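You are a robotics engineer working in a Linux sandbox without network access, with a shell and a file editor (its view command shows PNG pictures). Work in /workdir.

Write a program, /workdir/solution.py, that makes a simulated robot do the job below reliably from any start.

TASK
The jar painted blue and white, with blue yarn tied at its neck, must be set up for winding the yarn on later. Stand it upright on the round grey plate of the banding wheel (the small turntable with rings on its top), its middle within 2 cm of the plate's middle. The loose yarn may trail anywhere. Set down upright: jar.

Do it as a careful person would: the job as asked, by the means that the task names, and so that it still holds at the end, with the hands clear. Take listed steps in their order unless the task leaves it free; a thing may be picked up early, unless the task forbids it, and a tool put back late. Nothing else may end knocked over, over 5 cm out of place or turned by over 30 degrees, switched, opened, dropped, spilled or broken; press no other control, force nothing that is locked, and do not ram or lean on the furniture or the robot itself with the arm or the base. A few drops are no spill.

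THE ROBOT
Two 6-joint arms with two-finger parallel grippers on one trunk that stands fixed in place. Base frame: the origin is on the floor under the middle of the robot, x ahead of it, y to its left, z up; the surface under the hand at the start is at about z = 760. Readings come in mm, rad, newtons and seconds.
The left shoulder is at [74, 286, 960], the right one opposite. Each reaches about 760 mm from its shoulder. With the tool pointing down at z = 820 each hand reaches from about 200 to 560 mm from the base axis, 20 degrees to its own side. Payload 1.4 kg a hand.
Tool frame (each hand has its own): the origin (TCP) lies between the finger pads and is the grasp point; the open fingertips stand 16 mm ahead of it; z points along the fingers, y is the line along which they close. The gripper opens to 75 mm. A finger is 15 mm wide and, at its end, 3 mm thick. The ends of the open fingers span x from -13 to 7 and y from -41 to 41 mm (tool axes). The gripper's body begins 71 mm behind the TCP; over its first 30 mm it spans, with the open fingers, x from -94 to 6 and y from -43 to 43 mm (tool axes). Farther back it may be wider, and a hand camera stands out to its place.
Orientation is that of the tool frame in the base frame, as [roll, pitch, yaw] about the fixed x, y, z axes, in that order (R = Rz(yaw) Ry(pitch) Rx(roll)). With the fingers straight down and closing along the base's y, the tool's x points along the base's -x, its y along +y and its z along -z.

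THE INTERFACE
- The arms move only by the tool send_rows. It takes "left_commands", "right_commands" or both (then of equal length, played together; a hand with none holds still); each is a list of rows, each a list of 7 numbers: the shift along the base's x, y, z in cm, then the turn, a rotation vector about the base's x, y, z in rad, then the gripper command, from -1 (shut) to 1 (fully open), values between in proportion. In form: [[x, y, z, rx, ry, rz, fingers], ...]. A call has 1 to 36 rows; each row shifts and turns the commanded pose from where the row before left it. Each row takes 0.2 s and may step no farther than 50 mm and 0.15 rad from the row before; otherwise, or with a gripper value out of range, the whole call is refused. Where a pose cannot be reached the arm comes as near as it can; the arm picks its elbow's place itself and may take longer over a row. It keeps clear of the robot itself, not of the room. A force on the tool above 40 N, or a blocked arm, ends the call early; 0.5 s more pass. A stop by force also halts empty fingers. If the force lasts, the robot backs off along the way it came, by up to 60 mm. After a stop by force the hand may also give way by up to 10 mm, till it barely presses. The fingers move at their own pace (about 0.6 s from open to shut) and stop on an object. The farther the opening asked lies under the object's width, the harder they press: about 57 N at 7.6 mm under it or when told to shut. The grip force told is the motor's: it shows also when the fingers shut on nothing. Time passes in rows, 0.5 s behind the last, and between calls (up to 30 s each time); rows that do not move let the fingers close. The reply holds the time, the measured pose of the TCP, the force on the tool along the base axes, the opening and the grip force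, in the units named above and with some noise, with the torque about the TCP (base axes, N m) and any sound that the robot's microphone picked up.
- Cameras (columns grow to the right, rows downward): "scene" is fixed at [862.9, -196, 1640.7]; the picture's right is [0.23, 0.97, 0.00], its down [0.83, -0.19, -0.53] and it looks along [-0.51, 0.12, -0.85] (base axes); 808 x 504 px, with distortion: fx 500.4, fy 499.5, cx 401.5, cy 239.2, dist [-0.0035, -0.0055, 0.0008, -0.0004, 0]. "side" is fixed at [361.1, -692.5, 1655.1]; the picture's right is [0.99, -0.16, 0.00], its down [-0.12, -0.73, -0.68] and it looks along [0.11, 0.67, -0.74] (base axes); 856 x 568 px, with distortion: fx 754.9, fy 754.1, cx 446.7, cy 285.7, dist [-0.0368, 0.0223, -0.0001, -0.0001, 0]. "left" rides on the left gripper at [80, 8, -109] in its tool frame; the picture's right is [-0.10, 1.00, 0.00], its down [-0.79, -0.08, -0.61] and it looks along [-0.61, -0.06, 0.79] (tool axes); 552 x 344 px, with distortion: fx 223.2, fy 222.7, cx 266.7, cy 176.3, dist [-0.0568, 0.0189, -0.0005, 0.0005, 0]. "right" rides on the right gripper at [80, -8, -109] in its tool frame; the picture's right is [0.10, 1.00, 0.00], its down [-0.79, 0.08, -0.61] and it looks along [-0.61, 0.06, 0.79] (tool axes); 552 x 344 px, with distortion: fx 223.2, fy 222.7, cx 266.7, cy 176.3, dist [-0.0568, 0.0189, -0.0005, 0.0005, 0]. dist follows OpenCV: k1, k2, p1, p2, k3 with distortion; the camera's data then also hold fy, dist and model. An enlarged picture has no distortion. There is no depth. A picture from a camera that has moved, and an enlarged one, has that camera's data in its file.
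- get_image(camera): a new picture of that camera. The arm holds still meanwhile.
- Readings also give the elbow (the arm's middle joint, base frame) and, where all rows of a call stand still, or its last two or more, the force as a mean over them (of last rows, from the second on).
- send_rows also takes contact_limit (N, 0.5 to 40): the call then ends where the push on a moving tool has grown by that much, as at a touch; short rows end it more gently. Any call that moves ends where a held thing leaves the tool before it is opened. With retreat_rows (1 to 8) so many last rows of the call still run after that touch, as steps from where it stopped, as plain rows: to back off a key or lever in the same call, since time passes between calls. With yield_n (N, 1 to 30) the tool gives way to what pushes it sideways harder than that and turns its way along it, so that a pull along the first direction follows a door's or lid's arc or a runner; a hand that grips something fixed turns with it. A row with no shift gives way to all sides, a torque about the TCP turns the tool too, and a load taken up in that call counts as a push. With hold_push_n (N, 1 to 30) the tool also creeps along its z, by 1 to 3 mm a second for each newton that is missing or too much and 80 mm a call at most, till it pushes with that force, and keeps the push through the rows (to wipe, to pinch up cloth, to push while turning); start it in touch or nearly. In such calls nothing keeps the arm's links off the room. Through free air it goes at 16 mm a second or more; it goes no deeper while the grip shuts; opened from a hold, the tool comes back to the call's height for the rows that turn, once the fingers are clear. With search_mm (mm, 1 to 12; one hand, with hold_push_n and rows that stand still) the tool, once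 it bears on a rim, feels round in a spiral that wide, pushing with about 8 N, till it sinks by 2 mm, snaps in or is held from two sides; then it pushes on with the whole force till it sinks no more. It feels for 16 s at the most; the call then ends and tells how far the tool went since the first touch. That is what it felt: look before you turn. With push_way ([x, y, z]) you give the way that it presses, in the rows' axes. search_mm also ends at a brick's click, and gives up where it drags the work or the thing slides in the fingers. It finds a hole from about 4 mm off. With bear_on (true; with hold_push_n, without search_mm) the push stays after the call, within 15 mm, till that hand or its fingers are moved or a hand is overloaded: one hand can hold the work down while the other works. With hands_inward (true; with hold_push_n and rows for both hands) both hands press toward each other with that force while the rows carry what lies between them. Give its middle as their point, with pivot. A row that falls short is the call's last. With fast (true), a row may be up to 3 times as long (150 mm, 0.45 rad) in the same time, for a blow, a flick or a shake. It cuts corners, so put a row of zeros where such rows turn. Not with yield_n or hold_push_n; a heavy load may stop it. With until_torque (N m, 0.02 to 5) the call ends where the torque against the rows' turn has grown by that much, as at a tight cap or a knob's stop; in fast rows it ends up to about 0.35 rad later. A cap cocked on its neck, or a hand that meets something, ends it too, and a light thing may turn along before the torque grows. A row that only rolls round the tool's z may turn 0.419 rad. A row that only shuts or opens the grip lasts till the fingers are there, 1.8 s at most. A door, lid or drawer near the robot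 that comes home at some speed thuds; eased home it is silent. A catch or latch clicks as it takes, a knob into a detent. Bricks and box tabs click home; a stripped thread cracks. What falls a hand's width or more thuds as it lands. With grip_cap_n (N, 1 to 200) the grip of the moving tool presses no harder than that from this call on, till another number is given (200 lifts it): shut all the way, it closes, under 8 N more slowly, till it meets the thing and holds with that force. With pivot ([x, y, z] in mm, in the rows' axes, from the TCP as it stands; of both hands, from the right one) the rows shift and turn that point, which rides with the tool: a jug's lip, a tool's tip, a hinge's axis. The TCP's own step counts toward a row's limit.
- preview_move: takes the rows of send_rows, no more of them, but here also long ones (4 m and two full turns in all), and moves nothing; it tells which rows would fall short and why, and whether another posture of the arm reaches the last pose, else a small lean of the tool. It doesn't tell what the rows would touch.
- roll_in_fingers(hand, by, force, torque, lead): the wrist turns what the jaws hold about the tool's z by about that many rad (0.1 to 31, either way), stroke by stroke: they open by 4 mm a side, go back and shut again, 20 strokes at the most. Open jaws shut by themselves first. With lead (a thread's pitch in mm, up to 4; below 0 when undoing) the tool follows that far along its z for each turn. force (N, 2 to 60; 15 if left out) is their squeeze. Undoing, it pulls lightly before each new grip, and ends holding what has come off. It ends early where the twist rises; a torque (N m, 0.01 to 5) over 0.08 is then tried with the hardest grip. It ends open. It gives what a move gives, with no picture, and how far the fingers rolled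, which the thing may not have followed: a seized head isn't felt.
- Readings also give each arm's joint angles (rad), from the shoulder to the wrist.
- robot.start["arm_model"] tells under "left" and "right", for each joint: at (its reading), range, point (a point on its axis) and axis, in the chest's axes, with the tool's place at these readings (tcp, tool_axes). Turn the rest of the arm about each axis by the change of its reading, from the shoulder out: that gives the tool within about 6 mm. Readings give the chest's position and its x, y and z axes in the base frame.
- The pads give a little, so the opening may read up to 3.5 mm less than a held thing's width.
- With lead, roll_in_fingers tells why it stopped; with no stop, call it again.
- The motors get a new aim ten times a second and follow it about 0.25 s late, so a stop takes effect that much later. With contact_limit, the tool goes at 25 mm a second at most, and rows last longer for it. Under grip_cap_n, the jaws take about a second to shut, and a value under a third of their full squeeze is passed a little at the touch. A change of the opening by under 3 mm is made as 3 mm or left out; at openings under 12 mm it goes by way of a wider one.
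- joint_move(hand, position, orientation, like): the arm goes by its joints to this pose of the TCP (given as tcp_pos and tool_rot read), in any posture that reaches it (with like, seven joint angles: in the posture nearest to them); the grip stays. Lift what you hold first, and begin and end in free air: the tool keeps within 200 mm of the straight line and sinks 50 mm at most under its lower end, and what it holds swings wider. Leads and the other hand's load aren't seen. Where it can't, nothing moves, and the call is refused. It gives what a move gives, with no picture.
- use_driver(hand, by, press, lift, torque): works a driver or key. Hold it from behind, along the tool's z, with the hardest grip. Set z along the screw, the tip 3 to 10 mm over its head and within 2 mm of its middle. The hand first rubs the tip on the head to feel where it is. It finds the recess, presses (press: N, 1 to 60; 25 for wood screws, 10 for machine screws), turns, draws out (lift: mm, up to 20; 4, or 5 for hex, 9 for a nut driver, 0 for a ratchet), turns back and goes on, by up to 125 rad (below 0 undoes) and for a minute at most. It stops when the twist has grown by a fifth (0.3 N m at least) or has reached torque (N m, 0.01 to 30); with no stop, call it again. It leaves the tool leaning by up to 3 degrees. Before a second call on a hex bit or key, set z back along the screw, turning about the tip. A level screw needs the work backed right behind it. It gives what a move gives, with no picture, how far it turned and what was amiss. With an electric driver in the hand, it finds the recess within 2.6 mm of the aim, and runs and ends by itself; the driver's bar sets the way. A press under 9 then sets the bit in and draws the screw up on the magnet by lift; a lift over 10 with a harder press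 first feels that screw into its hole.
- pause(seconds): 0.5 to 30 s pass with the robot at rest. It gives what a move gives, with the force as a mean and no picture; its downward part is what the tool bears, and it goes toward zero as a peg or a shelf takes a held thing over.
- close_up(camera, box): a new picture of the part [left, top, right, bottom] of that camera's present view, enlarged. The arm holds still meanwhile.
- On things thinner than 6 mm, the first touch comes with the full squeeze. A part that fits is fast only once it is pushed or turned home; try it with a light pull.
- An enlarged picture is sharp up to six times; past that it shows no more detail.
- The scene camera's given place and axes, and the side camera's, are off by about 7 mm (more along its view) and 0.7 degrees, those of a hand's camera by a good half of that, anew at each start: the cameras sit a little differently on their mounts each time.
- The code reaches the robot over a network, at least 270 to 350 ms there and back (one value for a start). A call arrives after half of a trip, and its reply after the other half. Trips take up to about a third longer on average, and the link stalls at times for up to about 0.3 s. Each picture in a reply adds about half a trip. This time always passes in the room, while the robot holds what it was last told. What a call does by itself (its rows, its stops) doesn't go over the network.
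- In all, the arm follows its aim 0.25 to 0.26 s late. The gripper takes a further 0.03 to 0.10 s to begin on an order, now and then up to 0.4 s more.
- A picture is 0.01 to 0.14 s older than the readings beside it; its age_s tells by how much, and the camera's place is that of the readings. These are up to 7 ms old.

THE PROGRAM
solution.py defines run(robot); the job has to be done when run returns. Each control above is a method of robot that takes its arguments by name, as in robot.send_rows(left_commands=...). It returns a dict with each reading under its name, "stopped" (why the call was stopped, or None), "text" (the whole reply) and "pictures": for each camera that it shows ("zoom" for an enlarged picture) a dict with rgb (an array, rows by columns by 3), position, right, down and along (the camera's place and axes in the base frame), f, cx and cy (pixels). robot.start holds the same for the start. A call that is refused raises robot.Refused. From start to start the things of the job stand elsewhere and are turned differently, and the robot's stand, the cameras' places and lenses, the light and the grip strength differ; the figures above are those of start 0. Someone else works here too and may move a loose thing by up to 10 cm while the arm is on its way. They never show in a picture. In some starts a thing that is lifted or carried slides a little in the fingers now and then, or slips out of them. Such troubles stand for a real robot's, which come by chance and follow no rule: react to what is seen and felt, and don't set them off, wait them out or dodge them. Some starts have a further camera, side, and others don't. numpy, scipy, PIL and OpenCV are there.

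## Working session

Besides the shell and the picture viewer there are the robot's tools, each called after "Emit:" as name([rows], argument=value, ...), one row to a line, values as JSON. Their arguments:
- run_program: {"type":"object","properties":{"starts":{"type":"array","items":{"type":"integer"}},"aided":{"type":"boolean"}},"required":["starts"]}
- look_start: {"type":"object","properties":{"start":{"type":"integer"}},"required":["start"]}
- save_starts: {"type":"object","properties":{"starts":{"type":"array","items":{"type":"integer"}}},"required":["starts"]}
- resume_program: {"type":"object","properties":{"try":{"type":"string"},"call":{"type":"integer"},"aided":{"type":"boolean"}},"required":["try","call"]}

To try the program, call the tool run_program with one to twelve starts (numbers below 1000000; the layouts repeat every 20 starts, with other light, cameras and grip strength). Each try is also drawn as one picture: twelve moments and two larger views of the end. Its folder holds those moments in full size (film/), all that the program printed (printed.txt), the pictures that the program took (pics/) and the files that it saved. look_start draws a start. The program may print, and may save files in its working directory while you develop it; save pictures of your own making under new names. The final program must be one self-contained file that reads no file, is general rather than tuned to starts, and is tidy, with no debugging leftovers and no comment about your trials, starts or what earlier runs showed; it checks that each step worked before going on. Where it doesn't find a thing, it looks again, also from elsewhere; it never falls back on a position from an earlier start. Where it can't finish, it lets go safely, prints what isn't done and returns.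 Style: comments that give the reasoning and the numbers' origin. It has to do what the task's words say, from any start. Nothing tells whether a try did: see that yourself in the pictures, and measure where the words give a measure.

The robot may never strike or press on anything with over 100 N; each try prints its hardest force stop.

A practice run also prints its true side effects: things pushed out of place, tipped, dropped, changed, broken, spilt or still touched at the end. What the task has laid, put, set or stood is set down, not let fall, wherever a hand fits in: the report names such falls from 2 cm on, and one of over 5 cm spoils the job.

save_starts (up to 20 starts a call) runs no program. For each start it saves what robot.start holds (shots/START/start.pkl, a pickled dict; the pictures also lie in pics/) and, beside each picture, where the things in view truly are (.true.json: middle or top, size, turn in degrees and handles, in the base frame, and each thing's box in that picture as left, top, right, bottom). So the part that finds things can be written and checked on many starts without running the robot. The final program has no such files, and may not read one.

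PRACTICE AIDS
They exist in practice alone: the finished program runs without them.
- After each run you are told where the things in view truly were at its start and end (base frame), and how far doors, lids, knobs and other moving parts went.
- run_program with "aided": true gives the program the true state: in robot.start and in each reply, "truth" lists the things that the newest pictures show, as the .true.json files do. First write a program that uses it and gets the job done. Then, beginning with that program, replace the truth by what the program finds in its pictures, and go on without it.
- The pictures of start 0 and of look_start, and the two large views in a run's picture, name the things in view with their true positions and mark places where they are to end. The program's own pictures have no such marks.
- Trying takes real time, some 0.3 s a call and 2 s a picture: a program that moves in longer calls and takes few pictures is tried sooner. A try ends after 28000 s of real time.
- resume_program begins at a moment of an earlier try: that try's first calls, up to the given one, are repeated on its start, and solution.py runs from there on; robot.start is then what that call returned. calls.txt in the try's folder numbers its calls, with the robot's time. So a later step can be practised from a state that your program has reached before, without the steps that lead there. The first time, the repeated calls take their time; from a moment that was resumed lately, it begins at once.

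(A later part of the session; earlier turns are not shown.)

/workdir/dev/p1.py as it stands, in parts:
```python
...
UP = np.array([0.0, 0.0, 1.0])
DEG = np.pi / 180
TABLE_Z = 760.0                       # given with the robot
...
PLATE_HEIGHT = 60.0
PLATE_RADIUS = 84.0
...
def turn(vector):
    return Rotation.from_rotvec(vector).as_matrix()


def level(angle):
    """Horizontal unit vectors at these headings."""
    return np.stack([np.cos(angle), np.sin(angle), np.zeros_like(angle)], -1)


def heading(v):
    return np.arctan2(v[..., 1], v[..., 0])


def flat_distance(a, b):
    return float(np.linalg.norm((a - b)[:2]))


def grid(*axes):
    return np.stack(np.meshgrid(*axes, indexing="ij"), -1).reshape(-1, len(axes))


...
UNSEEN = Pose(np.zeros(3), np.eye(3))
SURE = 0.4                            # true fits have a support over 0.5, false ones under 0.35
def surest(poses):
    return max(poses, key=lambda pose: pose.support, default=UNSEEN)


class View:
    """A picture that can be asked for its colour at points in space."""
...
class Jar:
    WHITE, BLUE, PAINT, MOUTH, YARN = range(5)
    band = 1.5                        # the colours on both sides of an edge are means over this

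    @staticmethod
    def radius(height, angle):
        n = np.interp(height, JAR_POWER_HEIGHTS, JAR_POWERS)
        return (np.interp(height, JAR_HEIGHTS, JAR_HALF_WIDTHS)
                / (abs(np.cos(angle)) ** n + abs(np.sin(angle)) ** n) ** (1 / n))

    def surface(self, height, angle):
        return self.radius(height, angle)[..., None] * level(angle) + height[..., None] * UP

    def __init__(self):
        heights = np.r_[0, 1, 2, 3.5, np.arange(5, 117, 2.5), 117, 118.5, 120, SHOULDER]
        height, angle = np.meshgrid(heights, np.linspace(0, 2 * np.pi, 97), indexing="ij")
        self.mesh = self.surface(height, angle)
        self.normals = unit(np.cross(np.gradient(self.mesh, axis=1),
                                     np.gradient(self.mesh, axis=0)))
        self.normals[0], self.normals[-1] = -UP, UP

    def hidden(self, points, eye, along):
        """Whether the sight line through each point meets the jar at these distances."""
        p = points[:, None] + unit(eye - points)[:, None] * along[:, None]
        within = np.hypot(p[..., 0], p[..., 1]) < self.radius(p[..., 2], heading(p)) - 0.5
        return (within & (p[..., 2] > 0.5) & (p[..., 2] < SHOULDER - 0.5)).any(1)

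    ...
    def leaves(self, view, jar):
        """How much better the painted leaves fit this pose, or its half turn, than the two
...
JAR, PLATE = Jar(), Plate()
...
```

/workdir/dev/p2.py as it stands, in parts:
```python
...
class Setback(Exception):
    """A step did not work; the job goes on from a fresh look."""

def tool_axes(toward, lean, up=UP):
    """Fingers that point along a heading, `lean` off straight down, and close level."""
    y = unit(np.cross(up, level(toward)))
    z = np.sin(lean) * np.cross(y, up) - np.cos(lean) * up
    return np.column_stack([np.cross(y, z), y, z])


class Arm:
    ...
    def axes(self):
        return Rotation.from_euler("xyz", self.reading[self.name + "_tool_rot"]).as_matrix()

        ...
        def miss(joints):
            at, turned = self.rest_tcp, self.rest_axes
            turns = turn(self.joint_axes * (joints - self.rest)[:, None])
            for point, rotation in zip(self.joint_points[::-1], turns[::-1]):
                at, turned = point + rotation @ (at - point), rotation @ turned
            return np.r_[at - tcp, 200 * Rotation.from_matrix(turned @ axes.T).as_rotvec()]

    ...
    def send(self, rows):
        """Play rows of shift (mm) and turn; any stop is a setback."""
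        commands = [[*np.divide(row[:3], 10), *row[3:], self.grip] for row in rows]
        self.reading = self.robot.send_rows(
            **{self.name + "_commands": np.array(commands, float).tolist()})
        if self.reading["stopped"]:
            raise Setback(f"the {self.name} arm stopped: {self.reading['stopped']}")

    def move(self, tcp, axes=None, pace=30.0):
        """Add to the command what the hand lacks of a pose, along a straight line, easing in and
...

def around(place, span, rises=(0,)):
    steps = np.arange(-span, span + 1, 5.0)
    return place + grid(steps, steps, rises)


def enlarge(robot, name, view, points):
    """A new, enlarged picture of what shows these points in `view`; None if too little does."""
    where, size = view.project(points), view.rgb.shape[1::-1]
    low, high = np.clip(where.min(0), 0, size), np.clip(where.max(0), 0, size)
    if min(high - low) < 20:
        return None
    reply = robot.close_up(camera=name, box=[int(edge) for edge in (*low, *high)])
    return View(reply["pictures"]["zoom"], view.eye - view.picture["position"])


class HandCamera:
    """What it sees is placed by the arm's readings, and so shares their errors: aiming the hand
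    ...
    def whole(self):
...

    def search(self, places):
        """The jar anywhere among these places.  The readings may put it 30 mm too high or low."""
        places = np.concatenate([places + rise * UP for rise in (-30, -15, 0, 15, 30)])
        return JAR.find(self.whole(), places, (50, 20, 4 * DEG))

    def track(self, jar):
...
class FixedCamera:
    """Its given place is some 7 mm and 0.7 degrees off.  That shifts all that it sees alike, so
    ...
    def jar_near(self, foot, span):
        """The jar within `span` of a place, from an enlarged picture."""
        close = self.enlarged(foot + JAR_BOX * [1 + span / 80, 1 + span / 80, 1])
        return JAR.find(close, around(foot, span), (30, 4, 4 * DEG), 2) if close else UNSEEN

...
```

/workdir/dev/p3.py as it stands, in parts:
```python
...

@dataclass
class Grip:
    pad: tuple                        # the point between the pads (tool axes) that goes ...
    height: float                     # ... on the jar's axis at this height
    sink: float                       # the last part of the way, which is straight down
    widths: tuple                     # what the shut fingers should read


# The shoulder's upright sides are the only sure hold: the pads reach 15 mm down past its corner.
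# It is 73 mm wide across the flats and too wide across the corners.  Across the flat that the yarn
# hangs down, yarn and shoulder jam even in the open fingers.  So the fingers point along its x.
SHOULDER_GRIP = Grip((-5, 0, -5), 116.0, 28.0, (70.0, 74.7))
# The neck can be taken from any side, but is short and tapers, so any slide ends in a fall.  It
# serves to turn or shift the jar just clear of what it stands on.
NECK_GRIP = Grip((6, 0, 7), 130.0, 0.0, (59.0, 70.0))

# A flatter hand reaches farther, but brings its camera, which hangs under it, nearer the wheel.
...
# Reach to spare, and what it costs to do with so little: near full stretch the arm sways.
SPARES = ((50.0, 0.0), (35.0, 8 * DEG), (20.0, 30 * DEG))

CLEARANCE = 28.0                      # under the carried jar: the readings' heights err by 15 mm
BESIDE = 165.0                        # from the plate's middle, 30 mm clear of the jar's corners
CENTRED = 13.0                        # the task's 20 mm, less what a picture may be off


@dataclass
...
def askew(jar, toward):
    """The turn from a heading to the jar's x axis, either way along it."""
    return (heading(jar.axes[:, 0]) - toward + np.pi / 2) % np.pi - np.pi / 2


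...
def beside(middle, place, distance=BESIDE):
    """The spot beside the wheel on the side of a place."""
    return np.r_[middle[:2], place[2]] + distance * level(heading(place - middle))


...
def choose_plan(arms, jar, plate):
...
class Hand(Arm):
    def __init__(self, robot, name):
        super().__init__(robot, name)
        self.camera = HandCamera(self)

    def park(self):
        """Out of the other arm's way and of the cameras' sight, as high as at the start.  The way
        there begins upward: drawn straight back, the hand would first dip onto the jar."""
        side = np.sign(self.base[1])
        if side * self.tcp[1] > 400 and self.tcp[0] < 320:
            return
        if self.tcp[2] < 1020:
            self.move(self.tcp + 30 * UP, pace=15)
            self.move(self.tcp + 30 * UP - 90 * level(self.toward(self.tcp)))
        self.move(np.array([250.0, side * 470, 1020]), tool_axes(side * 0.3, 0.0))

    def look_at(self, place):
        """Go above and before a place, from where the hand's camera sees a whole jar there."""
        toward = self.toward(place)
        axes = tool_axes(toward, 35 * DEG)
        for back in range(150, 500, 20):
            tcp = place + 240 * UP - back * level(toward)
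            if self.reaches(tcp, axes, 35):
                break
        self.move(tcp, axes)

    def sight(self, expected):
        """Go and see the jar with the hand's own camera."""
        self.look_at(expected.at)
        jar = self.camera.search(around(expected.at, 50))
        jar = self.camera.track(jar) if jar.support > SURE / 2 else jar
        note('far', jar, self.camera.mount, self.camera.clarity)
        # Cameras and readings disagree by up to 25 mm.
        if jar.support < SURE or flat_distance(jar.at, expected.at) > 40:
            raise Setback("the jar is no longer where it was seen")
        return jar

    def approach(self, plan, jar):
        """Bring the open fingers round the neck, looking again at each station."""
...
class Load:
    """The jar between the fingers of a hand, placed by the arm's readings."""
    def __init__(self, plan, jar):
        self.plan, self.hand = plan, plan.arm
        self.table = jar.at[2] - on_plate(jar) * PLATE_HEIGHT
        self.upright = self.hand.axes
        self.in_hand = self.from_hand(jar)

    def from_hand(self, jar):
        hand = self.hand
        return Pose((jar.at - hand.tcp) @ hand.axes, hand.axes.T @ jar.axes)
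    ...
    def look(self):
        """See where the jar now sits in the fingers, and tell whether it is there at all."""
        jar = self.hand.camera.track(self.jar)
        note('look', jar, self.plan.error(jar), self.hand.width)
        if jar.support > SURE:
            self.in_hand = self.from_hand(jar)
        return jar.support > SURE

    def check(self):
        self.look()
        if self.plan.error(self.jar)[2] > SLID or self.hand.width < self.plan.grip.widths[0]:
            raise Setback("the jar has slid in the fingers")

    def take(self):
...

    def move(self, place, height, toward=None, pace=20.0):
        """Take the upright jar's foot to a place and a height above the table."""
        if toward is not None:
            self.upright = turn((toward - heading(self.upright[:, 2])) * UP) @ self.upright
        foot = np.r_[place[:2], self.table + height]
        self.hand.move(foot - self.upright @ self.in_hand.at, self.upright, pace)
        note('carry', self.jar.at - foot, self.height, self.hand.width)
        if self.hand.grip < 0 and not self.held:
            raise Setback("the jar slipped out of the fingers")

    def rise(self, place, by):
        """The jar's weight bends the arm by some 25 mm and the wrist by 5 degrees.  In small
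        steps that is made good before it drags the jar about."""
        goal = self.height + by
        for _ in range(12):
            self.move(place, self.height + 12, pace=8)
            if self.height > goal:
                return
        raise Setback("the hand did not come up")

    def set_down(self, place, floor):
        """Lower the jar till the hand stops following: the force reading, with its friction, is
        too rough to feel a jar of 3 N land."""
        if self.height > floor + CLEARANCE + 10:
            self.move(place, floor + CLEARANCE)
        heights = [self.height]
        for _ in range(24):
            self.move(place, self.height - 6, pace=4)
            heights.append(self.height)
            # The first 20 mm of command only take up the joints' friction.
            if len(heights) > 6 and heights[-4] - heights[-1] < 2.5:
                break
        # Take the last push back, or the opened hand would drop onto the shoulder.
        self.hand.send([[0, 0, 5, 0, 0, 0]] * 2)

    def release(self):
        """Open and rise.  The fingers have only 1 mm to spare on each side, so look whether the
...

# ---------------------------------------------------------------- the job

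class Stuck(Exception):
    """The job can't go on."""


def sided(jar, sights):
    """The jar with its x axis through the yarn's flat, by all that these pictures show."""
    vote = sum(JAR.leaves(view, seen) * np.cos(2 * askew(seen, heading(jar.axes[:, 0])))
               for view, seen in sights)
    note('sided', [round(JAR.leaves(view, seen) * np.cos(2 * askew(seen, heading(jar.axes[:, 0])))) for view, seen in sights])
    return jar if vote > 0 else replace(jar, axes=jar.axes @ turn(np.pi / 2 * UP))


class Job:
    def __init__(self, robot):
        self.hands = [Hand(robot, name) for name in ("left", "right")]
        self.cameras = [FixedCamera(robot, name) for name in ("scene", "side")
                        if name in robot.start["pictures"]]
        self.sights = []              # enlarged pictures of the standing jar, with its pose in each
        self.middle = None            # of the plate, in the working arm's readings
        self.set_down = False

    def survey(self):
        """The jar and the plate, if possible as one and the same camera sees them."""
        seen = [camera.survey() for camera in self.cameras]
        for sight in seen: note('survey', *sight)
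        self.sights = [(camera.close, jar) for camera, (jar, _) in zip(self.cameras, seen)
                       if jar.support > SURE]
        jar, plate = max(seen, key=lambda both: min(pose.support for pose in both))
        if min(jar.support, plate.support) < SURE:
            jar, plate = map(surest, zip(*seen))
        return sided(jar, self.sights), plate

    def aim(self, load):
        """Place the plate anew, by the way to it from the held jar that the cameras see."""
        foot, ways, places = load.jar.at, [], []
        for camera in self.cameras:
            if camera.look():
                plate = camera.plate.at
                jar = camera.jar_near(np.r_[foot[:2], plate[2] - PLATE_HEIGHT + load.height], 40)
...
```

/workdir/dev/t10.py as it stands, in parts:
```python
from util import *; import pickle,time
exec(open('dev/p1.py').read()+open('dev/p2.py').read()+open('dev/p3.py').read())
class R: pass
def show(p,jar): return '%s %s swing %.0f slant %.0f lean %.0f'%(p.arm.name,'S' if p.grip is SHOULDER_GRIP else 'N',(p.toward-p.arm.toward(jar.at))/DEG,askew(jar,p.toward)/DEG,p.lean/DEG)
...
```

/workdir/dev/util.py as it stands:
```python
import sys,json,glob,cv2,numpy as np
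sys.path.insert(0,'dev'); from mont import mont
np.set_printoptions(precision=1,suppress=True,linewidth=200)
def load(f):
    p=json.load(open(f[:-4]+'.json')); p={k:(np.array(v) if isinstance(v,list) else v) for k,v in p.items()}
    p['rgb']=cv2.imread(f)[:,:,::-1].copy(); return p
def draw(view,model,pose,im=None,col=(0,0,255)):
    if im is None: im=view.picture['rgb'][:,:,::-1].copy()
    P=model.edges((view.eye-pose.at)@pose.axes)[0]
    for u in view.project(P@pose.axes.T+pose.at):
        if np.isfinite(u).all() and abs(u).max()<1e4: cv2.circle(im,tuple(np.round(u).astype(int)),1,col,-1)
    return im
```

View /workdir/runs/020_start6/film.png

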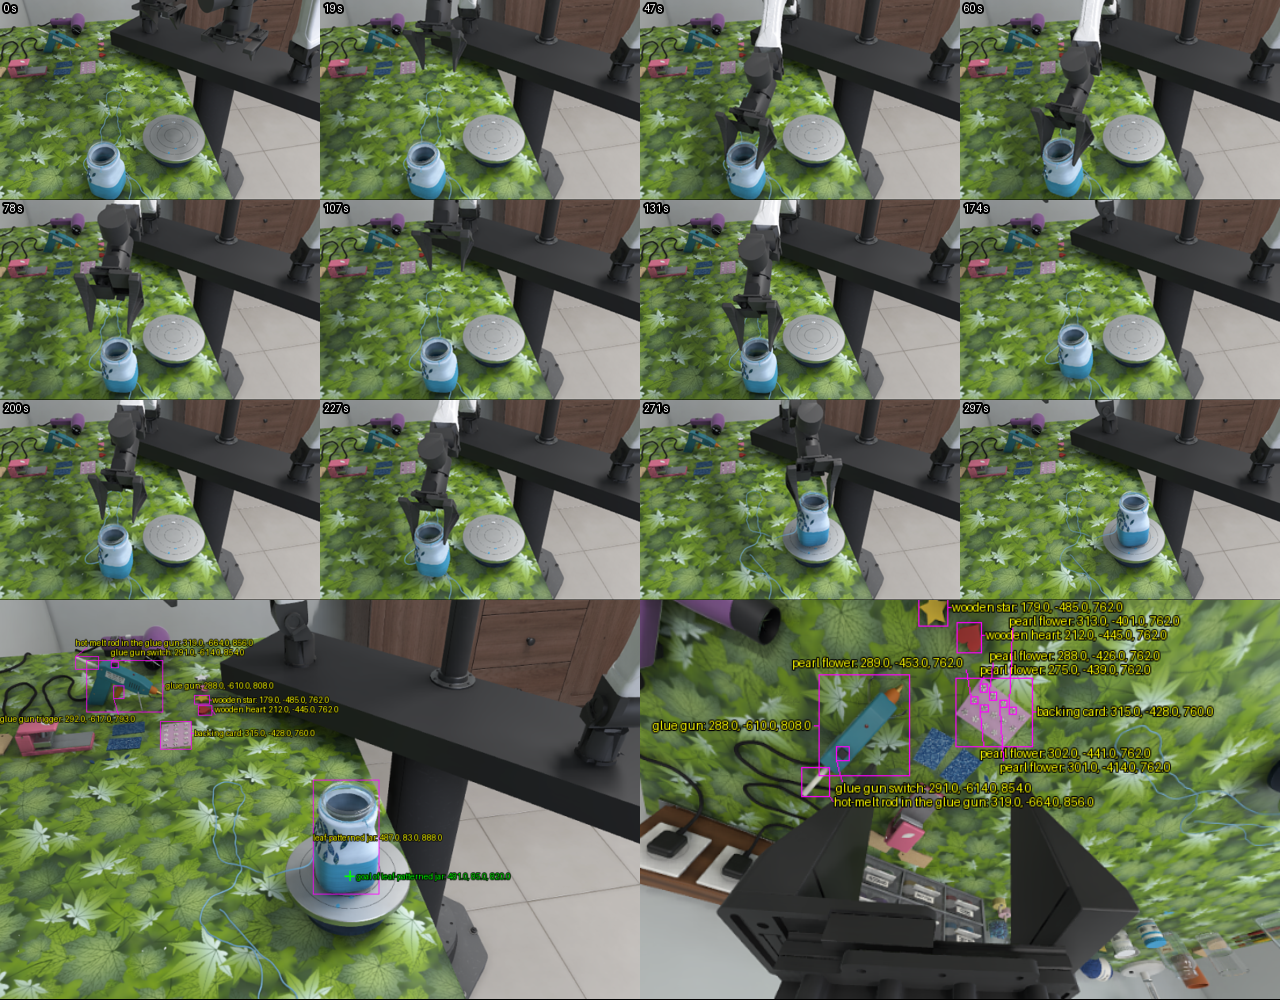

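```bash
cd /workdir; cp dev/p2.py dev/p2_020.py; cp dev/p3.py dev/p3_020.py; cp dev/p1.py dev/p1_020.py
python - <<'EOF'
import re
p2=open('dev/p2.py').read()

p2=p2.replace('''def around(place, span, rises=(0,)):
    steps = np.arange(-span, span + 1, 5.0)
    return place + grid(steps, steps, rises)
''','''@dataclass
class Sight:
    """What one camera shows from one place."""
    view: View
    jar: Pose
    plate: Pose

    @property
    def support(self):
        return min(self.jar.support, self.plate.support)


def around(place, span):
    steps = np.arange(-span, span + 1, 5.0)
    return place + grid(steps, steps, [0])
''')

p2=p2.replace('''    def search(self, places):
        """The jar anywhere among these places.  The readings may put it 30 mm too high or low."""
        places = np.concatenate([places + rise * UP for rise in (-30, -15, 0, 15, 30)])
        return JAR.find(self.whole(), places, (50, 20, 4 * DEG))
''','''    @staticmethod
    def search(model, view, places):
        """A thing anywhere among these places.  The readings may put it 30 mm too high or low."""
        places = np.concatenate([places + rise * UP for rise in (-30, -15, 0, 15, 30)])
        return model.find(view, places, (50, 20, 4 * DEG))

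    def survey(self, place):
        """The standing jar and the plate, within 250 mm of a place on the table."""
        view, places = self.whole(), around(place, 250)
        plate = self.search(PLATE, view, places + PLATE_HEIGHT * UP)
        jars = [self.search(JAR, view, places)]
        if plate.support > SURE:
            jars.append(self.search(JAR, view, around(plate.at, 70)))
        return Sight(view, surest(jars), plate)
''')

p2=p2.replace('''            if jar.support > SURE:
                return jar, plate
        jar = self.jar_near(plate.at, 70) if plate.support else UNSEEN
        return jar if flat_distance(jar.at, plate.at) < PLATE_RADIUS else UNSEEN, plate
''','''            if jar.support > SURE:
                return Sight(self.close, jar, plate)
        jar = self.jar_near(plate.at, 70) if seen else UNSEEN
        within = flat_distance(jar.at, plate.at) < PLATE_RADIUS
        return Sight(self.close, jar if within else UNSEEN, plate)
''')
open('dev/p2.py','w').write(p2)

p3=open('dev/p3.py').read()
p3=p3.replace('''SPARES = ((50.0, 0.0), (35.0, 8 * DEG), (20.0, 30 * DEG))''','''SPARES = ((50.0, 0.0), (35.0, 8 * DEG), (20.0, 30 * DEG), (8.0, 60 * DEG))''')
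p3=p3.replace('''        jar = self.camera.search(around(expected.at, 50))
''','''        jar = self.camera.search(JAR, self.camera.whole(), around(expected.at, 50))
''')
p3=p3.replace('''    def move(self, place, height, toward=None, pace=20.0):
''','''    def straighten(self, up):
        """Let the next move undo the tilt that a fixed camera sees and the readings miss."""
        self.upright = turn(np.cross(up, UP)) @ self.hand.axes

    def move(self, place, height, toward=None, pace=20.0):
''')
i=p3.index('# ---------------------------------------------------------------- the job')
p3=p3[:i]+'''# ---------------------------------------------------------------- the job

ATTEMPTS = 12
LOOKOUTS = grid([550, 720], [-200, 200, 0], [TABLE_Z])   # 250 mm round these is all in reach


def sided(jar, sights):
    """The jar with its x axis through the yarn's flat, by all that these pictures show."""
    vote = sum(JAR.leaves(sight.view, sight.jar)
               * np.cos(2 * askew(sight.jar, heading(jar.axes[:, 0])))
               for sight in sights if sight.jar.support > SURE)
    note('sided', vote)
    return jar if vote > 0 else replace(jar, axes=jar.axes @ turn(np.pi / 2 * UP))


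class Job:
    def __init__(self, robot):
        self.hands = [Hand(robot, name) for name in ("left", "right")]
        self.cameras = [FixedCamera(robot, name) for name in ("scene", "side")
                        if name in robot.start["pictures"]]
        self.sights = []              # since the jar was last touched
        self.load = None
        self.middle = None            # of the plate, in the working arm's readings
        self.set_down = False         # whether the jar was last stood on the plate, not let fall

    def looks(self):
        """Sights from the fixed cameras, again with the arms out of their way, and then from a
        hand over one part of the table after another."""
        yield [camera.survey() for camera in self.cameras]
        for hand in self.hands:
            hand.park()
        yield [camera.survey() for camera in self.cameras]
        for place in LOOKOUTS:
            hand = min(self.hands, key=lambda hand: flat_distance(hand.base, place))
            hand.look_at(place)
            sight = hand.camera.survey(place)
            hand.park()
            yield [sight]

    def find(self):
        """The jar and the plate, if possible as one and the same camera sees them."""
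        self.sights = []
        for sights in self.looks():
            note('survey', *[pose for sight in sights for pose in (sight.jar, sight.plate)])
            self.sights += sights
            best = max(sights, key=lambda sight: sight.support)
            if best.support > SURE:
                return sided(best.jar, self.sights), best.plate
        jar = surest(sight.jar for sight in self.sights)
        plate = surest(sight.plate for sight in self.sights)
        if jar.support < SURE:
            raise Stuck("no camera shows the jar standing upright")
        if plate.support < SURE:
            raise Stuck("no camera shows the wheel's plate")
        return sided(jar, self.sights), plate

    def aim(self):
        """Place the plate anew, by the way to it from the held jar that the cameras see, and tell
        how long that way is."""
        load, ways, ups = self.load, [], []
        foot = load.jar.at
        for camera in self.cameras:
            if camera.look():
                plate = camera.plate.at
                jar = camera.jar_near(np.r_[foot[:2], plate[2] - PLATE_HEIGHT + load.height], 40)
                note('way', camera.name, jar, plate - jar.at)
                if jar.support > SURE:
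                    ways.append(plate - jar.at)
                    ups.append(jar.axes[:, 2])
        if ways:
            self.middle = foot + np.mean(ways, 0)
            load.straighten(np.mean(ups, 0))
        return flat_distance(foot, self.middle)

    def lift(self):
        """Take the jar just off the table, and a little away from the wheel."""
        load = self.load
        away = level(heading(load.jar.at - self.middle))
        load.rise(load.jar.at + 6 * away * (load.height < PLATE_HEIGHT / 2), 10)
        load.check()

    def bring_beside(self):
        """Carry the glass low over the table, and raise it only beside the wheel."""
        load = self.load
        load.move(load.jar.at, CLEARANCE)
        for _ in range(3):
            spot = beside(self.middle, load.jar.at)
            load.move(spot, CLEARANCE, load.hand.toward(spot))
            if abs(self.aim() - BESIDE) < 25:
                break
        load.check()
        spot = load.jar.at
        for _ in range(3):
            load.move(spot, PLATE_HEIGHT + CLEARANCE + 5)
            load.check()
            if load.height > PLATE_HEIGHT + CLEARANCE - 5:
                return
        raise Setback("the jar could not be lifted above the plate")

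    def stand_on_plate(self):
        load = self.load
        for _ in range(4):
            load.move(self.middle, PLATE_HEIGHT + CLEARANCE, load.hand.toward(self.middle), pace=25)
            load.look()
            # The rest of the way is made good while lowering.
            if self.aim() < 15:
                load.set_down(self.middle, PLATE_HEIGHT)
                self.set_down = True
                return
        raise Setback("the jar could not be brought over the plate's middle")

    def carry(self):
        """Take the jar to where its plan says."""
        load = self.load
        load.take()
        self.set_down = False
        from_table = load.height < PLATE_HEIGHT / 2
        self.aim()
        self.lift()
        if load.plan.turn_to:
            place, toward = load.plan.turn_to
            load.move(place, CLEARANCE * 0.7, toward, pace=15)
            load.set_down(place, 0.0)
            return
        if from_table:
            self.bring_beside()
        self.stand_on_plate()

    def move_jar(self, jar, plate):
        hand = choose_plan(self.hands, jar, plate).arm
        self.hands[hand is self.hands[0]].park()
        seen = hand.sight(jar)
        seen = sided(seen, [*self.sights, Sight(hand.camera.close, seen, UNSEEN)])
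        self.middle = plate.at + seen.at - jar.at
        plan = choose_plan([hand], seen, replace(plate, at=self.middle))
        note('plan', hand.name, plan.grip.height, plan.lean / DEG, (plan.toward - hand.toward(seen.at)) / DEG, plan.turn_to and (plan.turn_to[0] - seen.at, (plan.turn_to[1] - plan.toward) / DEG))
        self.load = Load(plan, hand.approach(plan, seen))
        self.carry()

    def put_down(self):
        """After a setback, stand the jar on what is under it, but not on the plate's rim."""
        load = self.load
        place, floor = load.jar.at, 0.0
        distance = flat_distance(place, self.middle)
        if distance < PLATE_RADIUS / 2:
            floor = PLATE_HEIGHT
        elif distance < BESIDE - 25 and load.height > PLATE_HEIGHT / 2:
            place = beside(self.middle, place)
            load.move(place, load.height)
        load.set_down(place, floor)

    def let_go(self):
        """Leave the jar standing free and take the hands away, whatever went before."""
        for _ in range(3):
            try:
                if self.load:
                    self.load.hand.send([np.zeros(6)] * 2)    # lets the fingers come to rest
                    if self.load.held and not self.load.standing:
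                        self.put_down()
                    self.load.release()
                    self.load = None
                for hand in self.hands:
                    if hand.out:
                        hand.park()
                return
            except Setback as setback:
                print(f"Setback while letting go: {setback}.")
        raise Stuck("the hand could not be taken clear of the jar")

    def run(self):
        """Work till a fresh look shows the job done, and tell how far off the middle the jar is."""
        for attempts_left in range(ATTEMPTS, -1, -1):
            try:
                jar, plate = self.find()
                off = flat_distance(jar.at, plate.at)
                if self.set_down and off < CENTRED and jar.tilt < UPRIGHT:
                    return off
                if attempts_left:
                    self.move_jar(jar, plate)
            except Setback as setback:
                print(f"Setback: {setback}.")
            self.let_go()
        raise Stuck(f"{ATTEMPTS} attempts did not get it there")


def run(robot):
    try:
        print(f"Done: the jar stands {Job(robot).run():.0f} mm from the plate's middle.")
    except Stuck as reason:
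        print(f"Not done: the jar is not set up on the plate's middle, since {reason}.")
'''
p3=p3.replace('''        self.camera = HandCamera(self)

''','''        self.camera = HandCamera(self)
        self.out = False              # whether it has gone out over the table

''')
p3=p3.replace('''        self.move(np.array([250.0, side * 470, 1020]), tool_axes(side * 0.3, 0.0))
''','''        self.move(np.array([250.0, side * 470, 1020]), tool_axes(side * 0.3, 0.0))
        self.out = False
''')
p3=p3.replace('''                break
        self.move(tcp, axes)
''','''                break
        self.out = True
        self.move(tcp, axes)
''')
p3=p3.replace('''        self.in_hand = self.from_hand(jar)

    def from_hand''','''        self.in_hand = self.from_hand(jar)
        self.standing = True

    def from_hand''')
p3=p3.replace('''        goal = self.height + by
''','''        goal, self.standing = self.height + by, False
''')
p3=p3.replace('''        self.hand.send([[0, 0, 5, 0, 0, 0]] * 2)
''','''        self.standing = True
        self.hand.send([[0, 0, 5, 0, 0, 0]] * 2)
''')
p3=p3.replace('''CENTRED = 13.0                        # the task's 20 mm, less what a picture may be off
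''','''CENTRED = 13.0                        # the task's 20 mm, less what a picture may be off
UPRIGHT = 6 * DEG                     # with yarn under its foot the jar leans by 3 degrees
''')
open('dev/p3.py','w').write(p3)

p2=open('dev/p2.py').read()
p2=p2.replace('''def tool_axes(''','''class Stuck(Exception):
    """The job can't go on."""


def tool_axes(''',1)
p2=p2.replace('''        self.reading = self.robot.send_rows(
            **{self.name + "_commands": np.array(commands, float).tolist()})
''','''        try:
            self.reading = self.robot.send_rows(
                **{self.name + "_commands": np.array(commands, float).tolist()})
        except self.robot.Refused as refusal:
            raise Setback(f"the {self.name} arm's move was refused: {refusal}") from refusal
''')
p2=p2.replace('''    reply = robot.close_up(camera=name, box=[int(edge) for edge in (*low, *high)])
''','''    try:
        reply = robot.close_up(camera=name, box=[int(edge) for edge in (*low, *high)])
    except robot.Refused:
        return None
''')
open('dev/p2.py','w').write(p2)
EOF
cat > dev/build.sh <<'EOF'
#!/bin/sh
# dev build (default) or final build ("final")
cd /workdir
if [ "$1" = final ]; then cat dev/p1.py dev/p2.py dev/p3.py | grep -v '^ *note(' > solution.py
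else cat dev/p1.py dev/p2.py dev/p3.py dev/dbg.py > solution.py; fi
python -m py_compile solution.py && rm -rf __pycache__
EOF
chmod +x dev/build.sh; dev/build.sh
cat > dev/t16.py <<'EOF'
from util import *; import pickle,time
def note(*a): pass
exec(open('dev/p1.py').read()+open('dev/p2.py').read()+open('dev/p3.py').read())
ims=[]
for d in sorted(glob.glob('runs/020_*')):
    fs=[f for f in sorted(glob.glob(d+'/pics/*.png')) if ('left' in f or 'right' in f) and '000_' not in f]
    f=fs[0]; p=load(f); v=View(p)
    cam=HandCamera.__new__(HandCamera); cam.whole=lambda: v
    t=time.time(); s=cam.survey(np.array([600.,0,760]))
    print(f,s.jar.at,'%.2f'%s.jar.support,s.plate.at,'%.2f'%s.plate.support,'%.1fs'%(time.time()-t), open(d+'/trace.txt').read().split('survey')[1][:90])
    im=draw(v,JAR,s.jar); im=draw(v,PLATE,s.plate,im,(0,255,255)); ims.append(im)
cv2.imwrite('dev/m1.png',np.vstack([np.hstack(ims[i:i+2]) for i in range(0,8,2)]))
EOF
PYTHONPATH=dev python dev/t16.py
```

```text
Traceback (most recent call last):
  File "/workdir/dev/t16.py", line 1, in <module>
    from util import *; import pickle,time
    ^^^^^^^^^^^^^^^^^^
  File "/workdir/dev/util.py", line 1, in <module>
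    import sys,json,glob,cv2,numpy as np
ModuleNotFoundError: No module named 'cv2'
```

```bash
cd /workdir; echo "PP=$PYTHONPATH"; python dev/t16.py
```

```text
runs/020_start0/pics/011_right.png [ 715.4 -215.5  757.6] 0.83 [664.4 255.4 840.6] 0.07 0.6s  <[ 721.1 -224.3  771.8] t[ 0.  -0.1] s0.71> <[421.8  14.3 834.1] t[ 0.1 -0. ] s0.94> T[71
runs/020_start1/pics/011_right.png [777.1 -85.  771.5] 0.90 [520.4 189.4 820.5] 0.22 0.6s  <[748.5 -90.  763.6] t[0.4 0.4] s0.81> <[502.7 190.  828.8] t[0.6 0.2] s0.95> T[763.0, -8
runs/020_start16/pics/011_left.png [580.7 -40.  744.7] 0.82 [470.6  46.9 825.4] 0.11 0.6s  <[584.2 -35.1 755. ] t[-1.4  1.4] s0.82> <[443.7  55.7 812.3] t[-0.1  0. ] s0.96> T[583.0
runs/020_start17/pics/011_right.png [ 624.1 -116.3  753.6] 0.69 [414.2  23.4 828.4] 0.67 1.3s  <[ 630.  -130.9  756.1] t[-0.9  0.7] s0.78> <[416.5   4.5 812.5] t[-0.5  0.7] s0.91> T[62
runs/020_start2/pics/011_left.png [754.7 196.1 733.6] 0.88 [ 587.4 -115.8  809.4] 0.78 0.8s  <[774.  193.  763.2] t[-0.8 -0.1] s0.66> <[ 592.8 -113.9  828.6] t[-0.3  0.2] s0.96> T[76
runs/020_start4/pics/011_right.png [712.6 -50.4 757. ] 0.74 [526.2 243.7 828.8] 0.08 0.6s  <[718.7 -51.2 758.6] t[-0.5  0.1] s0.69> <[455.1  55.5 820.8] t[0.1 0.1] s0.95> T[709.0, 
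runs/020_start5/pics/011_right.png [546.7 -65.3 752.2] 0.82 [456.7  46.  817.8] 0.73 1.4s  <[540.5 -58.7 762. ] t[-0.1 -0.4] s0.70> <[446.7  49.3 826.7] t[ 0.2 -0.2] s0.94> T[539.0
runs/020_start6/pics/011_right.png [662.6   2.5 741.1] 0.67 [472.5  72.3 818. ] 0.93 1.1s  <[669.5  11.4 763. ] t[-0.2 -0.1] s0.84> <[477.7  79.8 824.5] t[0.  0.2] s0.87> T[672.0, 
```

View /workdir/dev/m1.png

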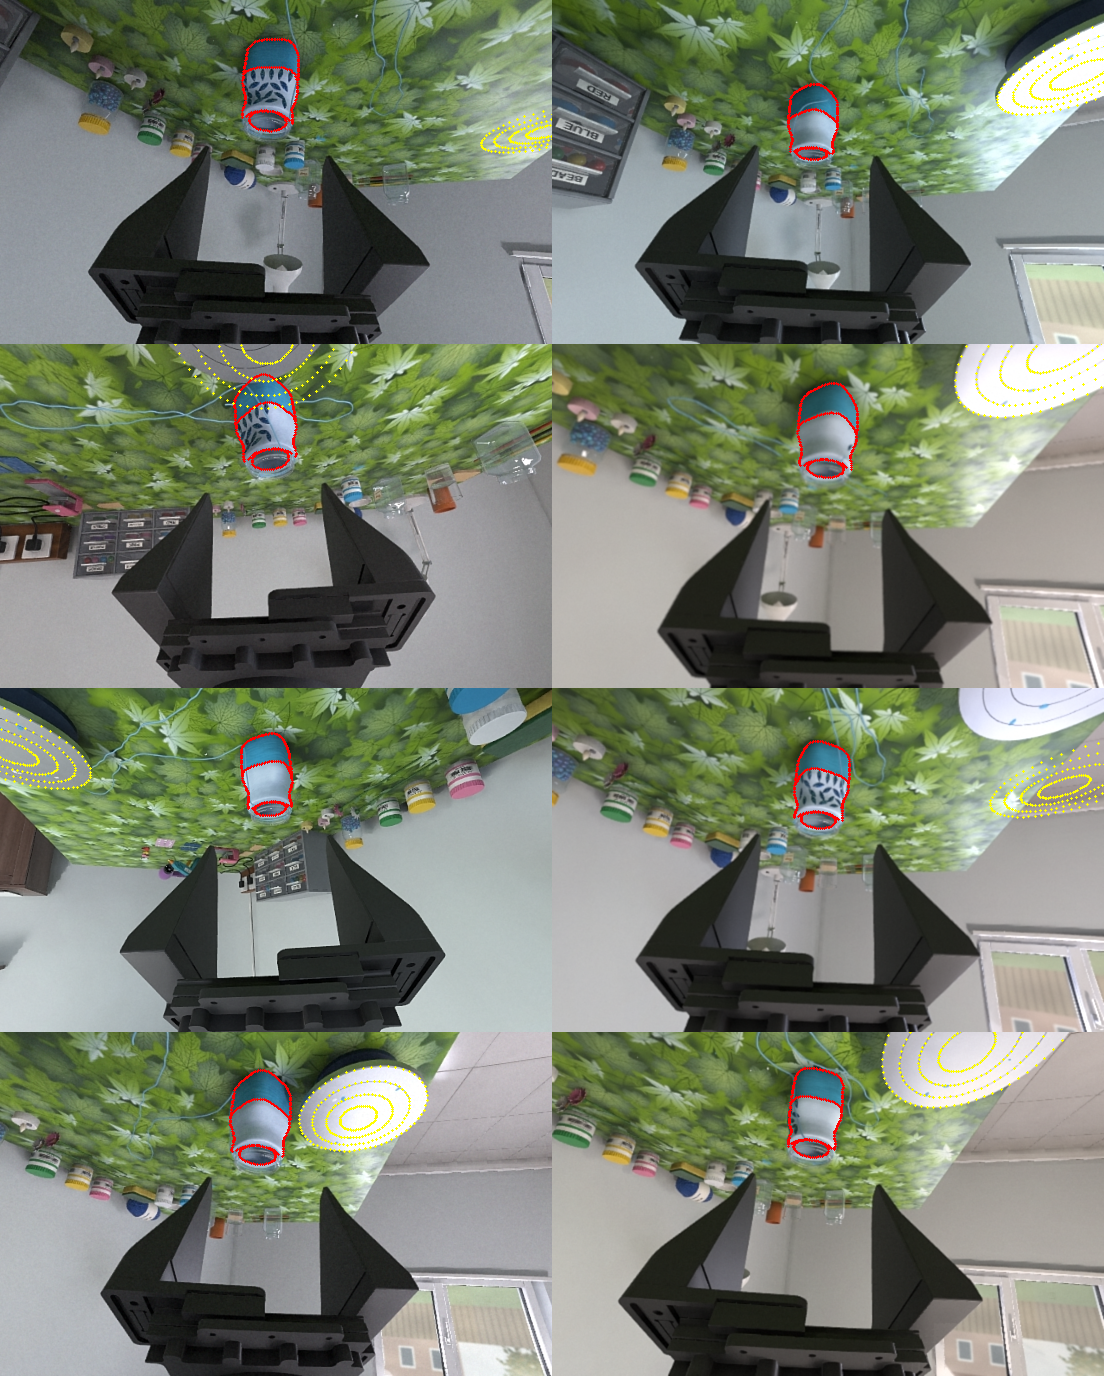

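```bash
cd /workdir; sed -i 's/LOOKOUTS = grid(\[550, 720\]/LOOKOUTS = grid([500, 720]/' dev/p3.py; dev/build.sh
```

```text
(no output)
```

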